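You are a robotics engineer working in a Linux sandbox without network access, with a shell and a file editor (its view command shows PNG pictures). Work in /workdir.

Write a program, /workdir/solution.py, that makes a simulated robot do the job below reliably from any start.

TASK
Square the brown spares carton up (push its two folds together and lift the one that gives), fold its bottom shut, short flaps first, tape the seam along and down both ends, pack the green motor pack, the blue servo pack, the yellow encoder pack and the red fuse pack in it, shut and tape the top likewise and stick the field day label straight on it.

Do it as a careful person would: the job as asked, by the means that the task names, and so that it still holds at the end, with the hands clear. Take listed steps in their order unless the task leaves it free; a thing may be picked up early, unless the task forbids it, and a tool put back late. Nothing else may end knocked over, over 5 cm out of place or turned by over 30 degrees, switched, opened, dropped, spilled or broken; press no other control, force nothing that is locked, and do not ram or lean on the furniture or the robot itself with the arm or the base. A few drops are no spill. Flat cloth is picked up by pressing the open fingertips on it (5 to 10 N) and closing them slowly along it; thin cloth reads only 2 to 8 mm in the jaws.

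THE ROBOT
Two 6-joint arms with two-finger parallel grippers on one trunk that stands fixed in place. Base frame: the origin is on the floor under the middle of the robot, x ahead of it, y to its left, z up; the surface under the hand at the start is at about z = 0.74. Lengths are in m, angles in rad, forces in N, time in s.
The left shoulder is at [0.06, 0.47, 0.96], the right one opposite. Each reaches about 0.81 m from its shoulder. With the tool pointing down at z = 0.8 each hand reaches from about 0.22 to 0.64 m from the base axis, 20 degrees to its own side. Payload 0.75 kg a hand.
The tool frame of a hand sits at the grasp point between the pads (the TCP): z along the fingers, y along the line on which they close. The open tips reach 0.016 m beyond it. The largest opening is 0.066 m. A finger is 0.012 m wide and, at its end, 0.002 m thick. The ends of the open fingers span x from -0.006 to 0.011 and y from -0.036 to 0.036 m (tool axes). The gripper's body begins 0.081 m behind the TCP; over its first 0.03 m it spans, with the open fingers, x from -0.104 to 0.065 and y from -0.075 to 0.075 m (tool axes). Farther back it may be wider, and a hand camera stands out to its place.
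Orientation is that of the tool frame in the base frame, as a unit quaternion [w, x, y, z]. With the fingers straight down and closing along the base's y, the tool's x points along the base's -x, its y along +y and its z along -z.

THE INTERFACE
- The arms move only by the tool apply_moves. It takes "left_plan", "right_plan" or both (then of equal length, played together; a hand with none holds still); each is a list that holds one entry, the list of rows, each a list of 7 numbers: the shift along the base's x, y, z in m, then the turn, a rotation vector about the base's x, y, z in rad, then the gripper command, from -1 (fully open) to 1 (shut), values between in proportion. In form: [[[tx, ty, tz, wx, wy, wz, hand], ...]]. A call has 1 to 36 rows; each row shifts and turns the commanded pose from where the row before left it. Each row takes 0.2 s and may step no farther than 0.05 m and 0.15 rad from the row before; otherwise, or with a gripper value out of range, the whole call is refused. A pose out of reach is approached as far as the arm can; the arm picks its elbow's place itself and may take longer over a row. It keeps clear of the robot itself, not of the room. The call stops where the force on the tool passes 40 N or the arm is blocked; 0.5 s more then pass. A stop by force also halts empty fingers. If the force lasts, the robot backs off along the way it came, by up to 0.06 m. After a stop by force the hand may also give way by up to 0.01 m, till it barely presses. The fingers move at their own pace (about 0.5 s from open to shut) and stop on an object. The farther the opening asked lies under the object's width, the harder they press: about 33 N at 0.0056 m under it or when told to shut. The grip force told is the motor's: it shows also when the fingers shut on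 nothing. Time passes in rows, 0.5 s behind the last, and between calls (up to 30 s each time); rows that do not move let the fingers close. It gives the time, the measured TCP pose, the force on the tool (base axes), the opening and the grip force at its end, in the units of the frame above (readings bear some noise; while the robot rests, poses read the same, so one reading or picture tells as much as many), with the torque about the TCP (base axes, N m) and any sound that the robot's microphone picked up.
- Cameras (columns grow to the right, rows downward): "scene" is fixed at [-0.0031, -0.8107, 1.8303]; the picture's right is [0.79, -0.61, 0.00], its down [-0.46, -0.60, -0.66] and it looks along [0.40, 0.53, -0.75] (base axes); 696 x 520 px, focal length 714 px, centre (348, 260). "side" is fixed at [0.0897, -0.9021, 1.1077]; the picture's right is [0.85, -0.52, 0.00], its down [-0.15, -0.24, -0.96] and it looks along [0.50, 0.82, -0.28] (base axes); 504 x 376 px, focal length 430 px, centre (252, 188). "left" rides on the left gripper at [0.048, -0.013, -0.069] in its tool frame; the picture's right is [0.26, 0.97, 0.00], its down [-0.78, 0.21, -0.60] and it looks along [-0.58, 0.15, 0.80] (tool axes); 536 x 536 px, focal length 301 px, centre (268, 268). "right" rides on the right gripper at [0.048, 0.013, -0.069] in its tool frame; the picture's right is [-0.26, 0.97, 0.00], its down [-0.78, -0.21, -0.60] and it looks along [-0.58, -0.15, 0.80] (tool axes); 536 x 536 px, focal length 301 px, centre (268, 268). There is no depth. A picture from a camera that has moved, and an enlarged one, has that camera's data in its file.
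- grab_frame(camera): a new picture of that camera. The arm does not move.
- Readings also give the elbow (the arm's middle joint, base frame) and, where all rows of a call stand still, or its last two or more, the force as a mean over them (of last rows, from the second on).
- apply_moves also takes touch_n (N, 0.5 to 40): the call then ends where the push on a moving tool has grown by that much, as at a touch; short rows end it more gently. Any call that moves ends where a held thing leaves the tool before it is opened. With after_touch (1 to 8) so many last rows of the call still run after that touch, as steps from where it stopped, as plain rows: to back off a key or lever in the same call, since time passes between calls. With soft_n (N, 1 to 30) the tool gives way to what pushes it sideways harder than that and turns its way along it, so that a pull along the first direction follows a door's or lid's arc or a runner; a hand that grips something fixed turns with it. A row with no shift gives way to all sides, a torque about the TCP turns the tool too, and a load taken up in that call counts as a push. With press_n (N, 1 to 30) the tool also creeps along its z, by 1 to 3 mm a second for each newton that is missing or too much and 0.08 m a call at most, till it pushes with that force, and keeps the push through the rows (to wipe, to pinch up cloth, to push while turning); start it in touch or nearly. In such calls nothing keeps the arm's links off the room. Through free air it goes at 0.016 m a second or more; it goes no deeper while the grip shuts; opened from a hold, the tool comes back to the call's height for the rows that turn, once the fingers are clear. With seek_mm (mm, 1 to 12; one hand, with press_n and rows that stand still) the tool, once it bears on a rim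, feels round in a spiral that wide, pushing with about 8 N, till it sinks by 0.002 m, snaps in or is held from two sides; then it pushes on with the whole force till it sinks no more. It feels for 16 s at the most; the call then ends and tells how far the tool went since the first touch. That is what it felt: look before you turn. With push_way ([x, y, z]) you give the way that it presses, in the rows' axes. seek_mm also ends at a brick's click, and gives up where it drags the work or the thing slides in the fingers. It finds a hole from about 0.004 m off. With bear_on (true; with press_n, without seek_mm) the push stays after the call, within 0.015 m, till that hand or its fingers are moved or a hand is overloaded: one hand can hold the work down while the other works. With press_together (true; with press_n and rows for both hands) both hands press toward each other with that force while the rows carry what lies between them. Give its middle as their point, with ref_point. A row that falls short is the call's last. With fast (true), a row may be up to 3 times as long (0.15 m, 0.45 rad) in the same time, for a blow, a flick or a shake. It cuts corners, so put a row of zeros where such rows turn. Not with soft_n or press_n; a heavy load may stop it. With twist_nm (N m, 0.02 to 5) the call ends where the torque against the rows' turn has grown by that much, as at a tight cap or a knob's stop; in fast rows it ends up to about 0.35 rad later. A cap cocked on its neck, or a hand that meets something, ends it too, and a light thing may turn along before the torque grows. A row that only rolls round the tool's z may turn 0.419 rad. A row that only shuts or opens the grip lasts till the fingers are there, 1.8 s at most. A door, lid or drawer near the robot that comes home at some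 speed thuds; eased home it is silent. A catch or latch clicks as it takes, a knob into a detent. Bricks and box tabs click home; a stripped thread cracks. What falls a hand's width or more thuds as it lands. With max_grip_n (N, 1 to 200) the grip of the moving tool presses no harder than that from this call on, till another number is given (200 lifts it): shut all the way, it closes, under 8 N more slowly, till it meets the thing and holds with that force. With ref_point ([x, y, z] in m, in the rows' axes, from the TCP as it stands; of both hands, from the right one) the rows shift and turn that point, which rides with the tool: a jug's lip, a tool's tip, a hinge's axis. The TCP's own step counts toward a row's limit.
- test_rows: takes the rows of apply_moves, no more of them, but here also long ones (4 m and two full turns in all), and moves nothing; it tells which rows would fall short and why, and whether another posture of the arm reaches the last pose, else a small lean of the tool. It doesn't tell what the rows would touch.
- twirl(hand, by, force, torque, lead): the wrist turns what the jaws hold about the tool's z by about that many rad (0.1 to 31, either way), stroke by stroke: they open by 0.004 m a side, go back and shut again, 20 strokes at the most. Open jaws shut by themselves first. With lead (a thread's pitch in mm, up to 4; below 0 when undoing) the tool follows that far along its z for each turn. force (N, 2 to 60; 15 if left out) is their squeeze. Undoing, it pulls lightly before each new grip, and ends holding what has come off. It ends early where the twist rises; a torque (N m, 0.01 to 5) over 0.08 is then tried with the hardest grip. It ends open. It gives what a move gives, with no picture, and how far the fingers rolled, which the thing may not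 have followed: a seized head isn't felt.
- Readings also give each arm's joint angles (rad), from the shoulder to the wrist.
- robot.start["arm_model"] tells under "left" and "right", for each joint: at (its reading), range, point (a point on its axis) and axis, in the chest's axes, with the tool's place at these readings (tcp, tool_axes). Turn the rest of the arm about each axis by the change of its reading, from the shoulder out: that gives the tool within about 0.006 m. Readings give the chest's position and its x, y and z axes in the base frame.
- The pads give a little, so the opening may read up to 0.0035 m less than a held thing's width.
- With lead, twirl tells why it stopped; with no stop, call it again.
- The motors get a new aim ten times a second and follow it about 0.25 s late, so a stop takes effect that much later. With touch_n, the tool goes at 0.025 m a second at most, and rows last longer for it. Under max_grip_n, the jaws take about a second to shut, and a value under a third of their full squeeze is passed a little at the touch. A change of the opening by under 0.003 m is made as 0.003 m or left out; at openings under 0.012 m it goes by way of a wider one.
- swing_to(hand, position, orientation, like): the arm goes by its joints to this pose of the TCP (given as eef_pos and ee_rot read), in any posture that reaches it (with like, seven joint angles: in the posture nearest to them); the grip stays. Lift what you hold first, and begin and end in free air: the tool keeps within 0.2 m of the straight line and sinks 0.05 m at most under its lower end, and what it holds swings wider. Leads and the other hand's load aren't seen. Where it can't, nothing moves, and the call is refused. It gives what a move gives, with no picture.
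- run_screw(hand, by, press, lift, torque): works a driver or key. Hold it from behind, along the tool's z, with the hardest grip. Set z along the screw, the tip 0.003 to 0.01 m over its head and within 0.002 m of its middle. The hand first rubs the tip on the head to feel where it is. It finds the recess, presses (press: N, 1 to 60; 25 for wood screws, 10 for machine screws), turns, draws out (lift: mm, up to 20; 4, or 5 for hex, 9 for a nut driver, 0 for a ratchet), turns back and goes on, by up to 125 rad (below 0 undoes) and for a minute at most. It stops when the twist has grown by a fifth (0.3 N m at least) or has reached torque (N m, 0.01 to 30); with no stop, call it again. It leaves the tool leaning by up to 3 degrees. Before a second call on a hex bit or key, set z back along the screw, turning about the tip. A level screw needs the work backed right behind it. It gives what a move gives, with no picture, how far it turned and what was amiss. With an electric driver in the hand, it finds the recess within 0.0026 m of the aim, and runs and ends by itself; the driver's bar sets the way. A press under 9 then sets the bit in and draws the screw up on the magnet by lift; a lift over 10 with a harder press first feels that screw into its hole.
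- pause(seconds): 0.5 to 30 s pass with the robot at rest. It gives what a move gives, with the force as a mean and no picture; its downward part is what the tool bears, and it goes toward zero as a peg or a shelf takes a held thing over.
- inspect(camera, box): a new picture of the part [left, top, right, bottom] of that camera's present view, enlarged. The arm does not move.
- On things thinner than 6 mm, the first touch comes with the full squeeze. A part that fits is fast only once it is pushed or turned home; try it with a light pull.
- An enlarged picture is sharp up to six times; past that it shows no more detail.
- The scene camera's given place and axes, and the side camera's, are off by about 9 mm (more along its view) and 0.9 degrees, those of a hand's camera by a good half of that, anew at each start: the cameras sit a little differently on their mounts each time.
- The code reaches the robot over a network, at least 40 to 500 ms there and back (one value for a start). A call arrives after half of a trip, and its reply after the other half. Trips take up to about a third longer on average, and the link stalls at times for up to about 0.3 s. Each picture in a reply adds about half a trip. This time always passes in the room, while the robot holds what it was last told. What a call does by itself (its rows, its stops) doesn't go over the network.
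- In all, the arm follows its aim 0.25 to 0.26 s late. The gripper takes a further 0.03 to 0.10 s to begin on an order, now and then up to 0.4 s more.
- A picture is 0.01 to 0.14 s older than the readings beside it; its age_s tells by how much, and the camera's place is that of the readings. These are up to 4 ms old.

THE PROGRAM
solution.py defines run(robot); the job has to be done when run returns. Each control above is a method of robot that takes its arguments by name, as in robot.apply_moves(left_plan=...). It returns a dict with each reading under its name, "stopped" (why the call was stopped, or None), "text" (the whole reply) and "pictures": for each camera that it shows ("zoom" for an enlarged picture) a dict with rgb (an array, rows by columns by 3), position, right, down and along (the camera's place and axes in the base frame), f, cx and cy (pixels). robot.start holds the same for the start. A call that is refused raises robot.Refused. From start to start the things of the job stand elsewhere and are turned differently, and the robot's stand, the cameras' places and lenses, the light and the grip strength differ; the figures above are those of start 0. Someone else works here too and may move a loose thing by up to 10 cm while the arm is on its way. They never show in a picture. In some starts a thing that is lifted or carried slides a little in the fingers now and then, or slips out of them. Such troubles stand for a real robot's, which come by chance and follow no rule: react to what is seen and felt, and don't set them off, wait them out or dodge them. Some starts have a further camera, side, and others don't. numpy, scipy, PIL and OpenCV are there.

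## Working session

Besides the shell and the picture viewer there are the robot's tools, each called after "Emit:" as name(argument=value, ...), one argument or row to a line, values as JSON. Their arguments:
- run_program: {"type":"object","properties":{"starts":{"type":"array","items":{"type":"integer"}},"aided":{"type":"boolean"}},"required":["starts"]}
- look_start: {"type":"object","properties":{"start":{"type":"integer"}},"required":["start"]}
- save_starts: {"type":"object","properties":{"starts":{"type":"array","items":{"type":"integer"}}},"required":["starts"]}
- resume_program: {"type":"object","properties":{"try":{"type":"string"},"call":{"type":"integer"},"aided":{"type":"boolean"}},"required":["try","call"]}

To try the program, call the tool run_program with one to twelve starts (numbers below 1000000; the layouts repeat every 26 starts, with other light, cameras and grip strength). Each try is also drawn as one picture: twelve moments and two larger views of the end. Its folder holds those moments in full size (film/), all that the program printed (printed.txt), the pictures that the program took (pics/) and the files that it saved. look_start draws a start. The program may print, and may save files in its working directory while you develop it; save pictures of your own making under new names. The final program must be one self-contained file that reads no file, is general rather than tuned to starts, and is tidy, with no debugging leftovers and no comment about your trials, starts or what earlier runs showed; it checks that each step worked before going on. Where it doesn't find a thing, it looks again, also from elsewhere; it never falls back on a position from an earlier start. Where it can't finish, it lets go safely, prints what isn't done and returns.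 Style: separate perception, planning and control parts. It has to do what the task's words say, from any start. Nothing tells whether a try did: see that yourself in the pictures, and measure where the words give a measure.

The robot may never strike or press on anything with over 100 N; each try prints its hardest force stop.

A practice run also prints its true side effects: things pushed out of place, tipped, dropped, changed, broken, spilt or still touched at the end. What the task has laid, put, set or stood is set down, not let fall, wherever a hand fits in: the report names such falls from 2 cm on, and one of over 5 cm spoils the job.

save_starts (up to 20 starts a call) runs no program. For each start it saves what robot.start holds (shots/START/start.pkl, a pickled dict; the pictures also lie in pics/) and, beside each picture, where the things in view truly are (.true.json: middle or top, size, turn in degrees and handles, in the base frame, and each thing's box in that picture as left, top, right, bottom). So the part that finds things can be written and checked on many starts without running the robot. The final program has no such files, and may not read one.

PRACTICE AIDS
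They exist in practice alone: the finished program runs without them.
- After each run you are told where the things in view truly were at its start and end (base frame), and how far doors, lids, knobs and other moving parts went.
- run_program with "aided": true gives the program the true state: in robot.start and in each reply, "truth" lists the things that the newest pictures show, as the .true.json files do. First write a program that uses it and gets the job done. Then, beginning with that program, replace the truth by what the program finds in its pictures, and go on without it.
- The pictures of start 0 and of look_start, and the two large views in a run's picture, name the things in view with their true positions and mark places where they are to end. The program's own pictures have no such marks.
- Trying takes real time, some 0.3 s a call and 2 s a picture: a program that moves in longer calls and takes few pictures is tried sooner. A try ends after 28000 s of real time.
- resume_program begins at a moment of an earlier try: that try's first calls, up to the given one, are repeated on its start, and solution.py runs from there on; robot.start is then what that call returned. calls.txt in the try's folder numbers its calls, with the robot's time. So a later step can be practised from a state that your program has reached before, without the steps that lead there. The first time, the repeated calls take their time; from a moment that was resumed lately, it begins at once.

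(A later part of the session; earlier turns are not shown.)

```bash
cd /workdir; cat src/e_moves.py
```

```text
# ======================================================================
# Planning: the paths on which the hands work on the things. Angles given as plain numbers are in degrees.
# ======================================================================

MAX_GAP = 0.066
TIP = vec(0.0025, 0, 0.016)  # the point between the fingertips, in the tool frame
CAMERA, CAMERA_AIM = vec(0.048, 0, -0.069), 31  # where a hand's camera sits, and how far off the tool's z it sees best


def tip_at(R, point):
    return Pose(point - R @ TIP, R)


def lean(toward, tilt):
    """The tool's axes when it leans back from upright toward a direction; the jaws close across that direction."""
    way, c, s = heading(bearing(toward)), math.cos(rad(tilt)), math.sin(rad(tilt))
    return axes_zx(-s * way - c * Z, c * way - s * Z)


def watching(target, toward, distance, slant):
    """The pose from which a hand's camera looks at a target, standing off toward a direction."""
    eye = target - distance * lean(toward, slant)[:, 2]
    R = lean(toward, slant - CAMERA_AIM)
    return Pose(eye - R @ CAMERA, R)


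# For the left hand (the right one mirrors it): its place, the point of the table that it points at, and its roll.
SURVEY = (((0.36, 0.34, 1.08), (0.38, 0.33), 0), ((0.25, 0.35, 1.05), (0.45, 0.3), -30),
          ((0.3, 0.2, 1.15), (0.58, 0), 0), ((0.36, 0.14, 1.12), (0.42, -0.12), 0),
          ((0.4, 0.18, 1.1), (0.4, 0.14), 0), ((0.5, 0.22, 0.98), (0.56, 0.08), 0),
          ((0.5, 0.32, 1.0), (0.42, 0.12), -70), ((0.42, 0.12, 0.95), (0.44, 0.05), -110),
          ((0.34, 0.13, 0.97), (0.5, 0.16), -60), ((0.28, 0.28, 0.96), (0.44, 0.15), 70),
          ((0.44, 0.15, 1.0), (0.38, 0.1), 100), ((0.46, 0.4, 1.04), (0.45, 0.2), 120),
          ((0.36, 0.55, 1.08), (0.44, 0.58), 20), ((0.45, 0.58, 1.06), (0.45, 0.6), -60))


def surveying(side, shoulder):
    """Poses from which a hand's camera sees the table from many sides; the two hands keep out of each other's way."""
    poses, mirror = [], vec(1, SIGN[side], 1)
    for place, target, roll in SURVEY[::SIGN[side]]:
        way = mirror * (vec(*target, TABLE) - place)
        poses.append(Pose(mirror * place, turn(way, SIGN[side] * rad(roll))
                          @ axes_zx(way, (shoulder - mirror * place) * (1, 1, 0))))
    return poses


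def dragging(start, goal, spot, shoulder, tilt, force=6):
    """Fingertips pressed on a spot of the flat carton take it from one place to another."""
    frames = [start.middle.toward(goal.middle, k) for k in np.linspace(0, 1, 5)]
    toward = frames[2].inv()(shoulder) - spot
    poses = [frame * tip_at(lean(toward, tilt), spot + Z * 0.009) for frame in frames]
    pulls = [0.5 * force * unit(b.p - a.p + 1e-6) for a, b in zip(poses, poses[1:])]
    return ([poses[0].shifted(Z * 0.09), poses[0].shifted(Z * 0.012), poses[0].pushing(-Z * force)]
            + [pose.pushing(pull - Z * force) for pose, pull in zip(poses[1:], pulls)]
            + [poses[-1].shifted(Z * 0.012), poses[-1].shifted(Z * 0.09)])


def at_fold(frame, side, x, z, tilt=40, inward=0.0, down=0.0):
    """Shut fingers that point at one of the lying carton's two outer folds."""
    way = SIGN[side] * frame.R[:, 0]
    R = axes_zy(way * math.tan(rad(tilt)) - Z, -frame.R[:, 0])
    return tip_at(R, frame((x, 0, z))).pushing(inward * way - down * Z)


def at_rising_fold(frame, angle, inward=0.0, down=0.0, outside=0.0, above=0.0):
    x, z = vec(LONG / 2 + outside, 0.002 + above) + SHORT * heading(rad(angle))[:2]
    return at_fold(frame, "right", x, z, 40 - 0.3 * min(angle, 60), inward, down)


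FOLD_PUSH = {2: 18, 8: 18, 15: 17, 30: 12, 50: 7, 70: 4, 90: 3}  # the force with which the fold is pushed at each angle
OVERBEND = (100, 112, 125, 134)
STOP_AT_FOLD = -LONG / 2 - 0.006  # where the left fingers stand, for the carton to be pushed against
BESIDE_FOLDS = {"left": -LONG / 2 - 0.022, "right": LONG / 2 + SHORT + 0.022}


def squaring(frame):
    """The outline of both hands' moves in squaring the carton up."""
    paths = {side: [at_fold(frame, side, x, z) for z in (0.1, 0.004)] for side, x in BESIDE_FOLDS.items()}
    paths["left"] += [at_fold(frame, "left", STOP_AT_FOLD, 0.004)] + leaving_fold(frame)
    paths["right"] += [at_rising_fold(frame, angle) for angle in (2, 30, 60, 90) + OVERBEND]
    return paths


def leaving_fold(frame):
    return [at_fold(frame, "left", -0.13, 0.035), at_fold(frame, "left", -0.26, 0.14)]


def clamp_axis(carton):
    """The line on which both hands hold the carton between them: the y axis of this frame."""
    if isinstance(carton, Sleeve):
        return carton.middle * flat_pose(0, 0, carton.rise[2] / 2 + BOARD, math.pi / 2)
    return carton.frame.shifted(Z * (0.095 if carton.inverted else 0.084))


def fork(side, axis, roll, out=0.0, force=0.0, tilt=13):
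    """Parted fingertips on one end of the carton; the y axis of the frame runs from hand to hand."""
    way = SIGN[side] * axis.R[:, 1]
    R = turn(axis.R[:, 1], rad(roll)) @ lean(way, 90 - tilt * math.cos(rad(roll)))
    return tip_at(R, axis.p + way * (END + out)).pushing(-force * way)


def carrying(side, start, goal, first, roll, tilt, over, force):
    """One hand's part in moving the carton between both hands, rolling it over on the way or else sliding it."""
    def pose(axis, done, out=0.0, push=0.0, up=0.0):
        return fork(side, axis.shifted(Z * up), first + done * roll, out, push, tilt)

    ends = [Pose((*end.p[:2], TABLE + 0.16), end.R) if roll else end for end in (start, goal)]
    return ([pose(start, 0, 0.04, up=over), pose(start, 0, 0.022, up=0.01), pose(start, 0, 0.003), pose(start, 0, 0, force)]
            + [pose(ends[0].toward(ends[1], k), k, 0, force) for k in np.linspace(0, 1, 9)]
            + [pose(goal, 1, 0, force, -0.002), pose(goal, 1, 0.022, up=0.01), pose(goal, 1, 0.04, up=over)])


def on_flap(carton, way, angle, radius, off, shift=0.0):
    """A point by the flap that hinges toward a direction: so far from the hinge and off its outer face; and its normal."""
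    short = abs(way @ carton.frame.R[:, 1]) > 0.5
    hinge = carton.frame((0, shift, carton.hinge - INSET * short)) + way * ((END if short else SIDE) - BOARD / 2)
    c, s = math.cos(rad(angle)), math.sin(rad(angle))
    normal = c * way + s * Z
    return hinge + radius * (c * Z - s * way) + off * normal, normal


# The paths on the flaps have two poses on the way in and three on the way out. The hand leans by so much more than usual.


def folding_short(carton, side, more):
    """Bends a short flap far into the carton, so that it stays down. The hand rights itself to clear the hinge.

    The light carton follows fingertips that slide on it. So they keep to one spot near the flap's edge till it is level,
    and then take a new one nearer the hinge.
    """
    way = SIGN[side] * carton.frame.R[:, 1]

    def pose(angle, radius, force=0.0):
        point, normal = on_flap(carton, way, angle, radius, 0.005)
        return tip_at(lean(way, np.interp(angle, (100, 150), (31, 15)) + more), point).pushing(-force * normal)

    start = pose(min(math.degrees(carton.flaps[SIDES.index(side)]), 0) - 20, 0.06)
    return ([start.shifted(Z * 0.08), start]
            + [pose(angle, 0.06, min(angle / 4, 4)) for angle in np.linspace(0, 90, 7)]
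            + [pose(65, 0.06), pose(45, 0.06), pose(45, 0.036)]
            + [pose(angle, 0.036, 7) for angle in np.linspace(66, 156, 7)]
            + [pose(100, 0.036), pose(55, 0.036), pose(55, 0.036).shifted(Z * 0.09)])


def folding_long(carton, side, more):
    """Folds a long flap down: the left hand the far one, the right hand the near one.

    The leaning fingers cross, so that they meet the flaps' edges right opposite each other and don't turn the carton.
    """
    way = SIGN[side] * carton.frame.R[:, 0]
    R = lean(SIGN[side] * carton.frame.R[:, 1], 45 + 10 * SIGN[side] + more)
    first = min(math.degrees(carton.flaps[2 + SIDES.index(side)]), 0) - 8

    def pose(angle, force=0.0):
        edge, _ = on_flap(carton, way, angle, FLAP, 0, 0.05 - SIGN[side] * CROSS)
        c, s = math.cos(rad(max(angle, 0))), math.sin(rad(max(angle, 0)))
        return tip_at(R, edge + (0.021 * s + 0.01 * c) * way + (0.006 * s - 0.021 * c) * Z).pushing(
            -force * (c * way + s * Z))

    start = pose(first).shifted(way * 0.014)
    return ([start.shifted(Z * 0.07), start]
            + [pose(angle, np.interp(angle - first, (0, 45), (1, 6))) for angle in np.linspace(first, 90, 10)]
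            + [pose(70), pose(30), pose(30).shifted(Z * 0.06)])


CROSS = 0.018


def spread_angle(carton):
    """How far the long flaps are bent outward: for a hand to fit between them, and at the top to reach into the carton."""
    return 28 if carton.inverted else 85


def spreading(carton, side, more):
    """Bends a long flap outward. The hand keeps high till it is past the short flap."""
    way, widest = SIGN[side] * carton.frame.R[:, 0], spread_angle(carton)

    def pose(angle, force=0.0):
        point, normal = on_flap(carton, way, -angle, np.interp(angle, (0, 35, 70), (0.056, 0.061, 0.056)), -0.004,
                                0.068 - SIGN[side] * 0.02)
        tilt = np.interp(angle, (20, 70), (39, 49)) if side == "left" else 25
        return tip_at(lean(SIGN[side] * carton.frame.R[:, 1], tilt + more), point).pushing(force * normal)

    start, end = pose(-max(math.degrees(carton.flaps[2 + SIDES.index(side)]), 0)).shifted(-way * 0.015), pose(widest / 2 - 15)
    return ([start.shifted(Z * 0.07), start]
            + [pose(angle, np.interp(angle, (0, 25), (1.5, 5))) for angle in np.linspace(0, widest, 6)]
            + [pose(0.7 * widest), end, end.shifted(Z * 0.08)])


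def holding_flaps(carton):
    """The open left fingers press both long flaps flat."""
    pose = carton.frame * tip_at(lean(heading(rad(75)), 55), vec(0, 0.04, carton.top + 0.005))
    return [pose.shifted(Z * 0.12), pose.shifted(Z * 0.05), pose.pushing(-Z * 12)]


def holding_aside(carton):
    """The shut left fingers keep the far flap down, beside the tape's way."""
    pose = carton.frame * tip_at(lean(heading(rad(52)), 62), vec(0.05, 0.05, carton.top + 0.005))
    return [pose.shifted(Z * 0.035), pose.shifted(Z * 0.003), pose.pushing(-Z * 9)]


def gun_grip(tilt=31):
    """The right hand's pose in the gun's frame."""
    return Pose((-0.037, -0.018, -0.008), lean(-X, tilt))


def sagged(grip, times=1.0):
    """The grip once the lifted gun has sagged in the jaws."""
    return grip.toward(Pose((0.005, -0.002, 0.001), turn(Y, rad(6))).inv() * grip, times)


def fetching(pose):
    """The way down to the lying gun."""
    return [pose.shifted(Z * 0.17), pose.shifted(Z * 0.035), pose]


def hoisting(gun, place, sign, tilts, shoulder):
    """A fallen gun is lifted by the end of its handle till it hangs, stood on its roller, and laid down at a place.

    It pivots in the jaws; one that stood on edge is rolled over at the end. Three poses lead to the grip, and one away.
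    """
    def pose(point, across, tilt):
        return Pose(point, turn(across, rad(tilt)) @ axes_zy(-Z, sign * across))

    def over_place(x, z):
        return pose(place((x, tail[1], z)), place.R[:, 1], tilts[1])

    tail, length = vec(-0.135, -0.018, 0), 0.284
    taken = pose(np.maximum(gun.frame(tail), (-9, -9, TABLE + 0.021)), gun.frame.R[:, 1 if gun.up else 2], tilts[0])
    out = (taken.p - shoulder) * (1, 1, 0)
    arc = [over_place(0.02 - length * math.sin(angle), length * math.cos(angle) - GUN_LEVEL)
           for angle in np.radians((-6, 8, 22, 40, 60))] + [over_place(tail[0], 0 if gun.up else 0.01)]
    laid = arc[-1].turned(turn(place.R[:, 0], 0 if gun.up else rad(45)))
    return ([taken.shifted(Z * 0.15), taken.shifted(Z * 0.04), taken,
             taken.shifted(Z * 0.34 - unit(out) * max(norm(out) - 0.45, 0)), arc[0].shifted(Z * 0.085)]
            + arc + [laid, descent(laid, 0.14)[0]])


# The roller's way over the carton: its place along the seam and over the top, the gun's slope, and the forces with
# which it presses along the seam and down. The hand rests between these runs.
NEAR, FAR = -END - ROLLER_RADIUS, END + ROLLER_RADIUS
TAPE_RUNS = {
    "come": ((NEAR - 0.03, 0.04, 62, 0, 0), (NEAR - 0.018, -0.053, 70, 0, 0)),
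    "meet near end": ((NEAR, -0.053, 70, 5, 0),),
    "climb": ((NEAR, -0.015, 68, 5, 0), (NEAR, 0, 66, 3, -2), (NEAR + 0.004, 0.02, 63, 0, -2), (0.015 - END, 0.02, 60, 1, 0),
              (0.018 - END, ROLLER_RADIUS, 60, 0, 8), (-0.05, ROLLER_RADIUS, 60, 0, 8)),
    "run": ((0.04, ROLLER_RADIUS, 45, 0, 8), (0.098, ROLLER_RADIUS, 30, 0, 8)),
    "round": ((0.108, ROLLER_RADIUS, 25, 0, 4), (END + 0.003, 0.011, 25, 0, 1), (FAR + 0.007, 0.004, 25, 0, 0),
              (FAR + 0.007, -0.008, 25, 0, 0)),
    "meet far end": ((FAR, -0.008, 25, -4, 0),),
    "cut": ((FAR, -0.025, 26, -4, 0), (FAR, -0.05, 36, -4, 0), (FAR, -0.056, 55, -3, 0), (FAR + 0.01, -0.065, 55, 0, 0),
            (FAR + 0.025, -0.05, 55, 0, 0)),
    "leave": ((FAR + 0.028, 0.03, 55, 0, 0), (0.05, 0.07, 60, 0, 0), (-0.15, 0.06, 60, 0, 0))}


def taping(carton, grip, runs=TAPE_RUNS):
    """The right hand's path for these runs of a taping."""
    seam = carton.frame.R[:, 1]

    def pose(place, height, slope, forward, down):
        roller, (c, s, _) = carton.frame((0, place, carton.top + height)), heading(rad(slope))
        R = axes_zx(-carton.frame.R[:, 0], -c * seam - s * Z)
        return (Pose(roller - R @ GUN_ROLLER, R) * grip).pushing(forward * seam - down * Z, roller)

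    return [pose(*point) for run in runs for point in TAPE_RUNS[run]]


def pack_grip(size, tilt=8):
    """The hand's pose in a pack's frame: the jaws close along its y, and the hand leans toward its x."""
    return tip_at(lean(X, tilt), Z * (size[2] / 2 - 0.016))


# The packs go in two stacks in the middle of the carton, where the short flaps pass them. For each: how far its middle
# is from the seam, and how far it may be off along the seam.
LAYOUT = {"green": (0.029, 0.005), "blue": (0.031, 0.014), "yellow": (0.033, 0.01), "red": (0.036, 0.014)}


def stowed(carton, name, sizes):
    """A pack's frame as the hand lets go of it in the carton, and the block of the room that it then has to lie in.

    It goes on the lower stack. On the floor it lies along the seam and goes in tilted, for the hand to clear the wall;
    on top it lies across.
    """
    levels = {1: FLOOR, -1: FLOOR}
    for other in itertools.takewhile(name.__ne__, PACKS):
        levels[min(levels, key=levels.get)] += sizes[other][2]
    half, size, (across, play) = min(levels, key=levels.get), sizes[name], LAYOUT[name]
    on_top = levels[half] > FLOOR
    lying = carton.frame * flat_pose(half * across, 0, levels[half] + size[2] / 2, rad(180 if on_top else -90))
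    tilt = 0.0 if on_top else rad(10)
    return (lying.turned(turn(carton.frame.R[:, 1], -half * tilt)).shifted(Z * tilt * size[1] / 2),
            Block(lying, size + 2 * (vec(0.011, play, 0.006) if on_top else vec(play, 0.011, 0.006))))


def descent(pose, height=0.09):
    """The way down to a pose along the tool's own axis."""
    return [pose.shifted(-pose.R[:, 2] * height), pose.shifted(-pose.R[:, 2] * 0.03), pose]


def label_grip(pitch, flip, skew=0):
    """The hand's pose in the label's frame as it pinches the free end."""
    R = turn(Z, rad(skew)) @ axes_zx(vec(1, 0, -math.tan(rad(pitch))), flip * Y)
    return tip_at(R, vec(0.018 - LABEL[0] / 2, 0, -0.003))


def peeling(label, flip, skew):
    """Three poses to the label's free end, and three away with it."""
    pose = label * label_grip(20, flip, skew)
    back = -unit(pose.R[:, 2] * (1, 1, 0))
    return ([pose.shifted(0.05 * back + 0.1 * Z), pose.shifted(0.04 * back), pose]
            + [pose.shifted(label.R @ vec(-x, 0, z)) for x, z in ((0.03, 0.015), (0.08, 0.06), (0.08, 0.14))])


def laying(place, flip, skew):
    """Four poses lower the hanging label so that its far end lands first; in three more the fingers draw off it."""
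    R = label_grip(35, flip, skew).R

    def pose(height, back=0.0):
        return place * tip_at(R, vec(LABEL[0] / 2 - math.sqrt(0.075 ** 2 - min(height, 0.05) ** 2) - back, 0, height))

    return [pose(0.1), pose(0.055), pose(0.03), pose(0.004), pose(0.006, 0.02), pose(0.015, 0.05), pose(0.08, 0.09)]


def dabbing(place, x, tilt):
    """Parted fingertips press the label on, leaning toward its far end."""
    pose = place * tip_at(lean(X, tilt), X * x)
    return [pose.shifted(Z * 0.015), pose.pushing(-Z * 8), pose.shifted(Z * 0.015)]
```

```bash
cd /workdir; sed -n 1,270p src/f_plan.py
```

```text
# ======================================================================
# Planning: room, reach and places. A margin of 1 is ample; under 0 a move can't be made.
# ======================================================================

SAFE_LEVEL = TABLE + 0.32
STAND = Block.spanning(Pose(), (-0.3, 0.17), (-0.7, 0.7), (0, 0.85))
GIVE = 0.004  # m by which a hand aims beyond its place for each newton that it exerts

# Balls (x, y, z, radius) that cover a shut finger and the rest of a hand, in the tool frame.
FINGER_BALLS = np.array([(0.002, 0.001, 0.012, 0.004), (0, 0.005, -0.005, 0.008), (0, 0.01, -0.028, 0.015),
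                         (0, 0.014, -0.055, 0.022)])
HAND_BALLS = np.array([(0, -0.055, -0.095, 0.022), (0, 0, -0.095, 0.03), (0, 0.055, -0.095, 0.022), (0, 0, -0.14, 0.04),
                       (0, 0, -0.2, 0.04), (0.05, 0, -0.08, 0.026), (-0.08, 0, -0.125, 0.03)])


def outline(*things):
    """Tiny balls all over things."""
    points = np.concatenate([block.surface() for thing in things for block in thing.blocks()])
    return np.column_stack([points, np.full(len(points), 0.001)])


def swept(balls, poses):
    return np.concatenate([np.column_stack([pose(balls[:, :3]), balls[:, 3]]) for pose in poses])


def apart(balls, others):
    distances = np.linalg.norm(balls[:, None, :3] - others[None, :, :3], axis=2)
    return float((distances - balls[:, 3:] - others[:, 3]).min())


def distance_from(block, balls):
    """How far a block is from the nearest of the balls."""
    return float((block.distance(balls[:, :3]) - balls[:, 3]).min())


def choose(options, margins, purpose):
    """Of (cost, option) pairs, the option whose least margin is best for its cost."""
    best, choice = -math.inf, None
    for cost, option in sorted(options, key=lambda pair: pair[0]):
        least = 1.0
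        if least - cost <= best:
            break
        for margin in margins(option):
            least = min(least, margin)
            if least <= max(0.0, best + cost):
                break
        else:
            best, choice = least - cost, option
    if choice is None:
        raise Trouble("there is no room or no reach to " + purpose)
    return choice


def places(xs, ys, yaws):
    """Frames on the table, on a grid given by (first, last, step) three times; the turn is in degrees."""
    ranges = [np.arange(first, last + step / 2, step) for first, last, step in (xs, ys, yaws)]
    return [flat_pose(x, y, TABLE, rad(yaw)) for x, y, yaw in itertools.product(*ranges)]


def effort(a, b):
    """The cost of moving a thing between two frames."""
    return norm((b.p - a.p)[:2]) + 0.2 * abs(wrap(b.yaw - a.yaw))


Move = collections.namedtuple("Move", "paths gap")  # each hand's waypoints, and the jaws' gap


class Grasp(collections.namedtuple("Grasp", "side block grip gap")):
    """A hand's move onto a pack; the grip is its pose in the frame of the pack's block."""

    @property
    def paths(self):
        return {self.side: descent(self.block.pose * self.grip)}


class GunGrasp(collections.namedtuple("GunGrasp", "frame grip")):
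    """The right hand's move onto the lying gun, whose frame this is."""

    side, gap = "right", 0.052

    @property
    def paths(self):
        return {"right": fetching(self.frame * self.grip)}


class Labelling(collections.namedtuple("Labelling", "side label flip skew place tilt")):
    """A hand's move onto the label, with its grip, the label's place on the carton and the other hand's lean there."""

    gap = 0.03

    @property
    def paths(self):
        return {self.side: peeling(self.label, self.flip, self.skew)}


class World:
    """What is known to stand where."""

    def __init__(self, edge, things, clutter_points):
        self.edge, self.things, self.clutter = edge, things, cKDTree(clutter_points)
        self.lifted = None  # the name of a thing that a hand has taken from its place
        self.packed = {}  # the blocks of the packs that are done with, in the carton's frame

    def but(self, name, thing):
        """The world as it would be with a thing elsewhere."""
        other = copy.copy(self)
        other.things = {**self.things, name: thing}
        return other

    def clearance(self, balls, without=()):
        points = balls[:, :3]
        distance = self.clutter.query(points, distance_upper_bound=0.12)[0] - 0.004
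        blocks = [block for name, thing in self.things.items() if name not in (*without, self.lifted)
                  for block in thing.blocks()]
        for block in blocks + [STAND]:
            distance = np.minimum(distance, block.distance(points))
        return float((distance - balls[:, 3]).min())

    def room_inside(self, balls):
        """The margin for reaching into the open carton. The fingers may brush its walls."""
        carton = self.things["carton"]
        body, *flaps = carton.blocks()
        shaft = Block(body.pose, body.size + (0.016, 0.016, 1))
        low = balls[balls[:, 2] < TABLE + carton.hinge]
        packs = [Block(carton.frame * block.pose, block.size) for block in self.packed.values()]
        return min([float(np.min(-shaft.distance(low[:, :3]) - low[:, 3], initial=1))]
                   + [distance_from(block, balls) + 0.012 for block in flaps]
                   + [distance_from(block, balls) + 0.009 for block in packs]) / 0.015

    def room(self, balls, without=()):
        over_table = 1.0 if "table" in without else (balls[:, 2] - balls[:, 3] - TABLE).min() / 0.005
        return min(over_table, (self.clearance(balls, without) - 0.003) / 0.022)


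class Planner:
    def __init__(self, models, world):
        self.models, self.world = models, world

    def with_carton(self, carton):
        return Planner(self.models, self.world.but("carton", carton))

    def balls(self, side, poses, gap, held=None):
        """Balls that cover a hand, what it holds (balls in the tool frame) and its forearm, at all these poses."""
        model, finger = self.models[side], FINGER_BALLS + (0, gap / 2, 0, 0)
        hand = np.concatenate([finger, finger * (1, -1, 1, 1), HAND_BALLS] + ([] if held is None else [held]))
        wrists = np.array([pose.p - model.hand * pose.R[:, 2] for pose in poses])
        elbows = model.elbows(wrists)
        forearm = np.concatenate([wrists + k * (elbows - wrists) for k in (0.2, 0.4, 0.6, 0.8, 1.0)])
        return np.concatenate([swept(hand, poses), np.column_stack([forearm, np.full(len(forearm), 0.035)])])

    def margins(self, move, without=(), held=None):
        for side, path in move.paths.items():
            yield self.models[side].rate(path)[0]
        for side, path in move.paths.items():
            yield self.world.room(self.balls(side, along(path), move.gap, held), without)
            aims = [pose.shifted(GIVE * pose.load[:3]) for pose in path]
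            yield distance_from(STAND, self.balls(side, aims, move.gap)) / 0.025

    def route(self, side, here, goal, gap, held, others):
        """Joint angles to pass through on a clear way to a goal; others are the balls of the other arm."""
        model = self.models[side]

        def retreats(q):
            """Postures higher up and nearer the shoulder, each as a list of one stop; and the empty list."""
            pose = model.chain(q)[0]
            rise, inward = max(SAFE_LEVEL - pose.p[2], 0), unit((model.shoulder - pose.p) * (1, 1, 0))
            tracks = [model.follow(along([pose, pose.shifted(up * Z + back * inward)]), q)
                      for up, back in ((rise / 2, 0.02), (rise, 0.04), (rise + 0.08, 0.08), (rise, 0.18))]
            return [[]] + [[tuple(track[-1])] for track in tracks
                           if track is not None and model.room(track) > 0.05 and (track[:, 4] * q[4]).min() > 0]

        @functools.cache
        def clearance(a, b):
            track = np.concatenate([np.linspace(c, d, 2 + int(np.abs(d - c).max() / 0.08))
                                    for c, d in itertools.pairwise(model.stops(a, b))])
            balls = self.balls(side, [model.chain(q)[0] for q in track], gap, held)
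            return min(self.world.clearance(balls), apart(balls, others) - 0.01, (balls[:, 2] - balls[:, 3]).min() - TABLE)

        here, goal, home = tuple(here), tuple(goal), tuple(model.solve(self.home(side))[0])
        ends = min(clearance(here, here), clearance(goal, goal))
        floor, ample = min(0.0, ends - 0.006), min(0.03, ends - 0.002)
        ways = [[here] + up + aside + over + [goal] for up in retreats(here) for aside in ([], [home]) for over in retreats(goal)]
        way = choose([(0.02 * len(way) + 0.02 * np.abs(np.diff(way, axis=0)).max(1).sum(), way) for way in ways],
                     lambda way: ((clearance(*leg) - floor) / (ample - floor) for leg in zip(way, way[1:])),
                     "move the %s hand" % side)
        return np.array(way[1:])

    def home(self, side):
        return Pose((0.33, SIGN[side] * 0.36, SAFE_LEVEL), lean(vec(-1, SIGN[side] * 0.4, 0), 10))

    def watch(self, side, target, distance, toward, slant):
        """A move to where a hand's camera sees a target well, from about this bearing, distance and slant."""
        options = [(0.01 * abs(steeper) + 0.004 * abs(aside) + 2 * more,
                    Move({side: [watching(target, heading(toward + rad(aside)), distance + more, slant - steeper)]}, MAX_GAP))
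                   for steeper in (20, 10, 0, -10, -20) for aside in (-30, 0, 30) for more in (0, 0.06, 0.15)]

        def margins(move):
            yield from self.margins(move)
            yield (self.world.clearance(self.balls(side, move.paths[side], MAX_GAP)) - 0.02) / 0.03

        return choose(options, margins, "look with the %s hand" % side)

    # ---- the flat carton

    def drag(self, start, goal):
        """The move that takes the flat carton to a goal: by the right hand alone where it needn't turn."""
        def paths(side, spots):
            shoulder = self.models[side].shoulder
            for spot in (vec(x, y, 0) for x, y in spots):
                ends = [start.middle(spot), goal.middle(spot)]
                reach = max(norm((end - shoulder)[:2]) for end in ends)
                if reach < 0.66 and min(end[0] for end in ends) > self.world.edge + 0.02:
                    path = dragging(start, goal, spot, shoulder, float(np.interp(reach, (0.57, 0.63), (5, 16))))
                    yield spot, functools.cache(lambda path=path: min(
                        self.margins(Move({side: path}, 0.03), ("carton", *PACKS)))), path

        if abs(wrap(goal.frame.yaw - start.frame.yaw)) < rad(4):
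            options = [(norm(spot), ([margin], {"right": path}))
                       for spot, margin, path in paths("right", itertools.product((-0.06, 0, 0.06), repeat=2))]
        else:
            spots = list(itertools.product((-0.165, -0.11, 0, 0.11, 0.165), (-0.105, 0, 0.105)))
            options = [(3 * (0.4 - norm(a - b)), ([left_margin, right_margin], {"left": left, "right": right}))
                       for (a, left_margin, left), (b, right_margin, right)
                       in itertools.product(paths("left", spots), paths("right", spots))
                       if norm(a - b) > 0.24 and min(l.p[1] - r.p[1] for l, r in zip(left, right)) > 0.1]
        return Move(choose(options, lambda option: (margin() for margin in option[0]), "drag the carton")[1], 0.03)

    def sliding_room(self, start, goal):
        balls = swept(outline(Sleeve.flat(0, 0, 0)) - (0, 0, TABLE, 0), along([start.middle, goal.middle], 0.02, 0.1))
        return self.world.room(balls, ("carton", "table", *PACKS))

    def squaring_margins(self, frame):
        yield (frame.p[0] - self.world.edge - 0.075) / 0.03
        yield from self.margins(Move(squaring(frame), 0), ("carton", "table", *PACKS))
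        leaning = [Sleeve(frame * Pose(-0.01 * X), rad(angle)) for angle in (22, 45, 68, 90, 112, 135)]
        yield self.world.room(outline(Sleeve(frame), *leaning), ("carton", "table", *PACKS))

    def squaring_place(self, flat):
        options = [(1.5 * effort(flat.middle, place), Sleeve.flat(*place.p[:2], place.yaw))
                   for place in places((0.34, 0.5, 0.02), (-0.32, -0.14, 0.02), (-100, -60, 5))]
        straight = [(cost - 0.1, Sleeve.flat(*option.middle.p[:2], flat.frame.yaw)) for cost, option in options
                    if abs(wrap(option.frame.yaw - flat.frame.yaw)) < rad(2.5)]
        return choose([(-0.3, flat)] + straight + options, lambda option: self.squaring_margins(option.frame),
                      "square the carton")

    def way(self, flat, goal):
        """The places through which the flat carton is dragged to a goal, turning it a part of the way at a time."""
        if goal is flat:
            return [flat]
        angle = wrap(goal.frame.yaw - flat.frame.yaw)
        turns = math.ceil((abs(angle) - rad(4)) / rad(35))
        spots = [tuple(place.p[:2]) for place in places((0.32, 0.5, 0.02), (-0.32, -0.12, 0.02), (0, 0, 1))]
        first, last = (0, *flat.middle.p[:2]), (turns, *goal.middle.p[:2])

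        @functools.cache
        def at(stop):
            lying = Sleeve.flat(*stop[1:], flat.frame.yaw + angle * stop[0] / max(turns, 1))
            return lying, min(1.0, (stop[1] - self.world.edge - 0.07) / 0.03, self.sliding_room(lying, lying))

        queue, reached = [(0.0, [first])], set()
        while queue:
            cost, stops = heapq.heappop(queue)
            stop = stops[-1]
            if stop in reached:
                continue
            if len(stops) > 1:
                (before, had), (lying, has) = at(stops[-2]), at(stop)
                if self.sliding_room(before, lying) < min(had, has, 0.3) - 0.1 or not self.can(self.drag, before, lying):
```

```bash
cd /workdir; sed -n 271,500p src/f_plan.py
```

```text
                    continue
            if stop == last:
                return [at(stop)[0] for stop in stops]
            reached.add(stop)
            onward = [(stop[0] + 1, *spot) for spot in spots + [last[1:]] if math.dist(spot, stop[1:]) < 0.07]
            for step in ([last] if stop[0] == turns else onward) + [(0, *spot) for spot in spots if stop == first]:
                if step == last or at(step)[1] > 0.1:
                    heapq.heappush(queue, (cost + 0.25 - 0.1 * at(step)[1] + math.dist(step[1:], stop[1:]), stops + [step]))
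        raise Trouble("there is no room to turn the flat carton")

    @staticmethod
    def can(plan, *arguments):
        try:
            plan(*arguments)
        except Trouble:
            return False
        return True

    # ---- the carton between both hands

    def carry(self, start, goal, rolls, without=()):
        """Both hands' move between two axes of the carton, with one of these rolls; and its margin."""
        def margins(paths):
            return self.margins(Move(paths, 0.045), ("carton", *without))

        def best(roll):
            styles = list(itertools.product((0, 20, -20, 40, -40), (13, 17), [0.17]) if roll else
                          itertools.product([0], (17, 35, 56), (0.17, 0.09)))
            force = 14 if self.world.packed else 8
            paths = {side: choose([(0.005 * abs(aside) - over + 0.17,
                                    carrying(side, start, goal, first + aside, roll, tilt, over, force))
                                   for first in (0, 180) for aside, tilt, over in styles],
                                  lambda path: margins({side: path}), "carry the carton") for side in SIDES}
            return Move(paths, 0.045), min(margins(paths))

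        return choose([(0.0, best(roll)) for roll in rolls if self.can(best, roll)], lambda option: option[1:],
                      "carry the carton")

    def on_flaps(self, bending, carton):
        """Both hands' move on two flaps."""
        return Move({side: choose([(0.03 * abs(more), bending(carton, side, more)) for more in (0, 2, 4, -7, -14)],
                                  lambda path: [2 * self.models[side].rate(path)[0]], "fold a flap") for side in SIDES},
                    0.04 if bending is folding_short else 0)

    def work_moves(self, carton):
        """All that the hands do at the standing carton: the moves, each with what is held in it."""
        yield Move({"left": holding_flaps(carton) + holding_aside(carton)}, MAX_GAP), None
        for grip in (gun_grip(), sagged(gun_grip(), 1.3)):
            yield Move({"right": taping(carton, grip)}, 0.02), swept(outline(Gun(Pose())), [grip.inv()])
        yield self.on_flaps(folding_short, carton), None
        yield self.on_flaps(spreading, carton), None
        yield self.on_flaps(folding_long, carton.folded(0, 0, *[-STAY * spread_angle(carton)] * 2)), None
        if not carton.inverted:
            for name, size in PACKS.items():
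                yield Move({"right": descent(stowed(carton, name, PACKS)[0] * pack_grip(size), 0.2)}, MAX_GAP), None

    def work_margins(self, frame):
        cartons = [Carton(frame, inverted, (0, 0, 0, 0)) for inverted in (True, False)]
        yield (cartons[1].pieces()[0][:, 0].min() - self.world.edge + 0.04) / 0.04
        yield self.world.room(outline(cartons[1].folded(0, 0, -90, -90)), ("carton", "table", *PACKS))
        try:
            for move, held in itertools.chain(*map(self.work_moves, cartons)):
                yield from self.margins(move, ("carton", "gun", *PACKS), held)
            yield self.carry(*map(clamp_axis, cartons), (180, -180), PACKS)[1] + 0.1
        except Trouble:
            yield -1.0

    def work_place(self):
        usual = flat_pose(0.42, -0.18, TABLE, rad(30))
        return choose([(effort(usual, place), place) for place in places((0.34, 0.48, 0.01), (-0.24, -0.12, 0.02),
                                                                        (10, 40, 5))],
                      self.work_margins, "work on the carton")

    def traffic(self, way, work):
        """Low balls that cover what the carton and the hands sweep through in the whole job."""
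        lying = way[-1]
        upright = Carton(work, False, np.radians((0, 0, -90, -90)))
        moves = [(self.drag(a, b), None) for a, b in zip(way, way[1:])] + [(Move(squaring(lying.frame), 0), None)]
        moves += [*self.work_moves(Carton(work, True, (0, 0, 0, 0))), *self.work_moves(upright.folded(0, 0, 0, 0))]
        for axis in [clamp_axis(upright)] + [clamp_axis(Sleeve(lying.frame * Pose(x * X), rad(90))) for x in (0, -0.04)]:
            moves.append((Move({side: [fork(side, axis, roll, 0.03) for roll in (0, 180)] for side in SIDES}, 0.045), None))
        balls = np.concatenate(
            [self.balls(side, along(path), move.gap, held) for move, held in moves for side, path in move.paths.items()]
            + [swept(outline(Sleeve.flat(0, 0, 0)) - (0, 0, TABLE, 0), along([flat.middle for flat in way], 0.02, 0.1)),
               outline(upright, *(Sleeve(lying.frame * Pose(x * X), rad(135)) for x in (0, -0.04)))])
        return balls[balls[:, 2] - balls[:, 3] < TABLE + 0.07]

    # ---- the packs

    @staticmethod
    def grasps(side, block, stowing=False, straight=False):
        """A hand's ways to take a pack, with their costs. The jaws set the pack square to themselves."""
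        slants = [(0, 0)] + [(9, 0), (-9, 0), (17, 0), (-17, 0), (0, 14), (0, -14)] * (not straight)
        for tilt, (sideways, askew), spun, play in itertools.product(
                (8, 0, 16) + (24, 32, 40) * (not stowing), slants, map(block.spun, range(4)), (0.026, 0.018, 0.011)):
            width, grip = spun.size[1] + 0.006 * bool(askew), pack_grip(spun.size, tilt)
            if width < 0.056 and not (stowing and spun.size[1] > spun.size[0]):
                gripped = spun.pose * Pose().turned(turn(Z, rad(askew)) @ turn(X, rad(sideways)), grip(TIP))
                yield (0.012 * abs(tilt - 8) + 0.03 * abs(sideways) + 0.02 * abs(askew)
                       + 20 * (0.026 - play + width - min(block.size[:2])),
                       Grasp(side, Block(gripped, spun.size), grip, min(width + play, MAX_GAP)))

    def grasp(self, name, side, block, stowing=False):
        """The best grasp of a pack: on the table, or in the carton to put it right."""
        carton = self.world.things["carton"]
        inside = isinstance(carton, Carton) and carton.holds(block)

        def margins(grasp):
            yield from self.margins(grasp, (name,) + ("carton",) * inside)
            if inside:
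                yield self.world.room_inside(self.balls(side, along(grasp.paths[side]), grasp.gap))

        return choose(self.grasps(side, block, stowing, stowing and not inside), margins, "take the %s pack" % name)

    def first_to_move(self, names):
        """Which of these packs is best moved first, and by which hand. The right one has to hand it over."""
        options = [(cost + 0.25 * (side == "right") - 0.1 * grasp.block.pose.p[1], (name, grasp)) for name in names
                   for side in SIDES for cost, grasp in self.grasps(side, self.world.things[name])]
        name, grasp = choose(options, lambda option: self.margins(option[1], option[:1]), "take a pack out of the way")
        return name, grasp.side

    def spot(self, name, grasp, suits, costs):
        """Where a grasped pack is best put down: a free place that suits."""
        shoulder = self.models[grasp.side].shoulder

        def margins(block):
            yield (block.corners()[:, 0].min() - self.world.edge) / 0.02
            yield (self.world.clearance(outline(block), (name,)) - 0.01) / 0.035
            yield from suits(block)
            yield from self.margins(grasp._replace(block=block), (name,))

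        return choose([(costs(place.p) + 0.002 * abs(aside),
                        standing_on(TABLE, grasp.block.size, *place.p[:2], bearing(shoulder - place.p) + rad(aside)))
                       for place in places((0.28, 0.58, 0.02), (-0.12, 0.46, 0.02), (0, 0, 1))
                       for aside in (0, 45, -45, 90, -90)], margins, "put the %s pack down" % name)

    def handing_over(self, name, grasp):
        """Where a grasped pack is put down for the other hand to take it."""
        taker = OTHER[grasp.side]

        def suits(block):
            yield (0.64 - norm((block.pose.p - self.models[taker].shoulder)[:2])) / 0.04
            yield max(min(self.margins(Grasp(taker, spun, pack_grip(spun.size), MAX_GAP), (name,)))
                      for spun in map(block.spun, range(4)) if spun.size[1] <= spun.size[0])

        return self.spot(name, grasp, suits, lambda point: norm(point[:2] - (0.36, 0.02)))

    def in_the_way(self, name, traffic, work):
        """Whether a pack lies in the traffic, or will be out of reach once the carton stands at its work place."""
        block, later = self.world.things[name], self.with_carton(Carton(work, False, np.radians((0, 0, -60, -60))))
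        return distance_from(block, traffic) < 0.01 or not (self.can(later.grasp, name, "left", block)
                                                            or self.can(later.grasp, name, "right", block, True))

    def parking(self, name, grasp, traffic):
        """Where the left hand puts a grasped pack to have it out of the traffic."""
        return self.spot(name, grasp, lambda spot: [(distance_from(spot, traffic) - 0.018) / 0.02],
                         lambda point: 1.5 * norm((point - grasp.block.pose.p)[:2]))

    # ---- the gun

    def gun_grasp(self):
        """A grasp of the gun with which the carton can be taped. The jaws set right a gun that lies a little askew."""
        frame, carton = self.world.things["gun"].frame, self.world.things["carton"]

        def margins(grasp):
            yield from self.margins(grasp, ("gun",))
            for times in (0, 1.3):
                yield self.models["right"].rate(taping(carton, sagged(grasp.grip, times)))[0]

        return choose([(0.01 * (31 - tilt) + 0.025 * abs(askew),
                        GunGrasp(frame.turned(turn(Z, rad(askew)), frame(gun_grip().p)), gun_grip(tilt)))
                       for tilt in (31, 27, 23, 19) for askew in (0, 7, -7, 14, -14)], margins, "take the tape gun")

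    def gun_return(self, frame, grip):
        """The move that lays the gun down where it was, or nearly so."""
        return choose([(0.03 * abs(askew), GunGrasp(frame.turned(turn(Z, rad(askew))), grip)) for askew in (0, 8, -8, 16, -16)],
                      lambda move: self.margins(move, ("gun", "table")), "lay the tape gun down")

    def gun_hoisting(self, place):
        """The move that takes a fallen gun back to its place."""
        gun = self.world.things["gun"]

        def margins(move):
            yield from self.margins(move, ("gun", "table"))
            hanging = np.array([(*pose.p - Z * 0.2, 0.06) for pose in along(move.paths["right"][3:5])])
            yield self.world.room(hanging, ("gun",))

        return choose([(0.005 * np.abs(tilts).sum(),
                        Move({"right": hoisting(gun, place, sign, tilts, self.models["right"].shoulder)}, 0.052))
                       for sign in (1, -1) for tilts in itertools.product((0, 15, -15, 30, -30), (-10, -25, -40))],
                      margins, "put the fallen tape gun back")

    # ---- the label

    def labelling(self):
        """The best way to take the label and stick it on, and its margin."""
        carton, label = self.world.things["carton"], self.world.things["feeder"].frame

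        def margins(way):
            dabs = dabbing(way.place, 0.031, way.tilt) + dabbing(way.place, -0.033, way.tilt)
            yield from self.margins(way, ("feeder",))
            yield from self.margins(Move({way.side: laying(way.place, way.flip, way.skew)}, 0.01), ("carton",))
            yield from self.margins(Move({OTHER[way.side]: dabs}, 0.03), ("carton",))

        places = {side: carton.frame * flat_pose(-0.032, 0, carton.top, -SIGN[side] * math.pi / 2) for side in SIDES}
        way = choose([(0.02 * abs(skew) + 0.005 * (tilt - 25), Labelling(side, label, flip, skew, places[side], tilt))
                      for side in SIDES for flip in (1, -1) for skew in (0, 15, -15, 30, -30) for tilt in (25, 40, 55)],
                     margins, "take the label and stick it on")
        return way, min(margins(way)) - 0.02 * abs(way.skew)

    def labelling_place(self):
        """Where the shut carton has to stand for the label to be taken and stuck on."""
        carton = self.world.things["carton"]

        def margins(moved):
            if moved is not carton:
                yield (moved.pieces()[0][:, 0].min() - self.world.edge + 0.01) / 0.03
                frames = along([carton.frame, moved.frame])
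                yield self.world.room(outline(*map(carton.moved, frames)), ("carton", "table")) + 0.2
            planner = self.with_carton(moved)
            yield planner.labelling()[1] if self.can(planner.labelling) else -1.0
            if moved is not carton:
                move = clamp_axis(carton), clamp_axis(moved), (0,)
                yield self.carry(*move)[1] if self.can(self.carry, *move) else -1.0

        return choose([(-0.5, carton)] + [(effort(carton.frame, place), carton.moved(place)) for place in
                                          places((0.33, 0.45, 0.03), (-0.34, 0.18, 0.04), (-15, 45, 15))],
                      margins, "take the label and stick it on")
```

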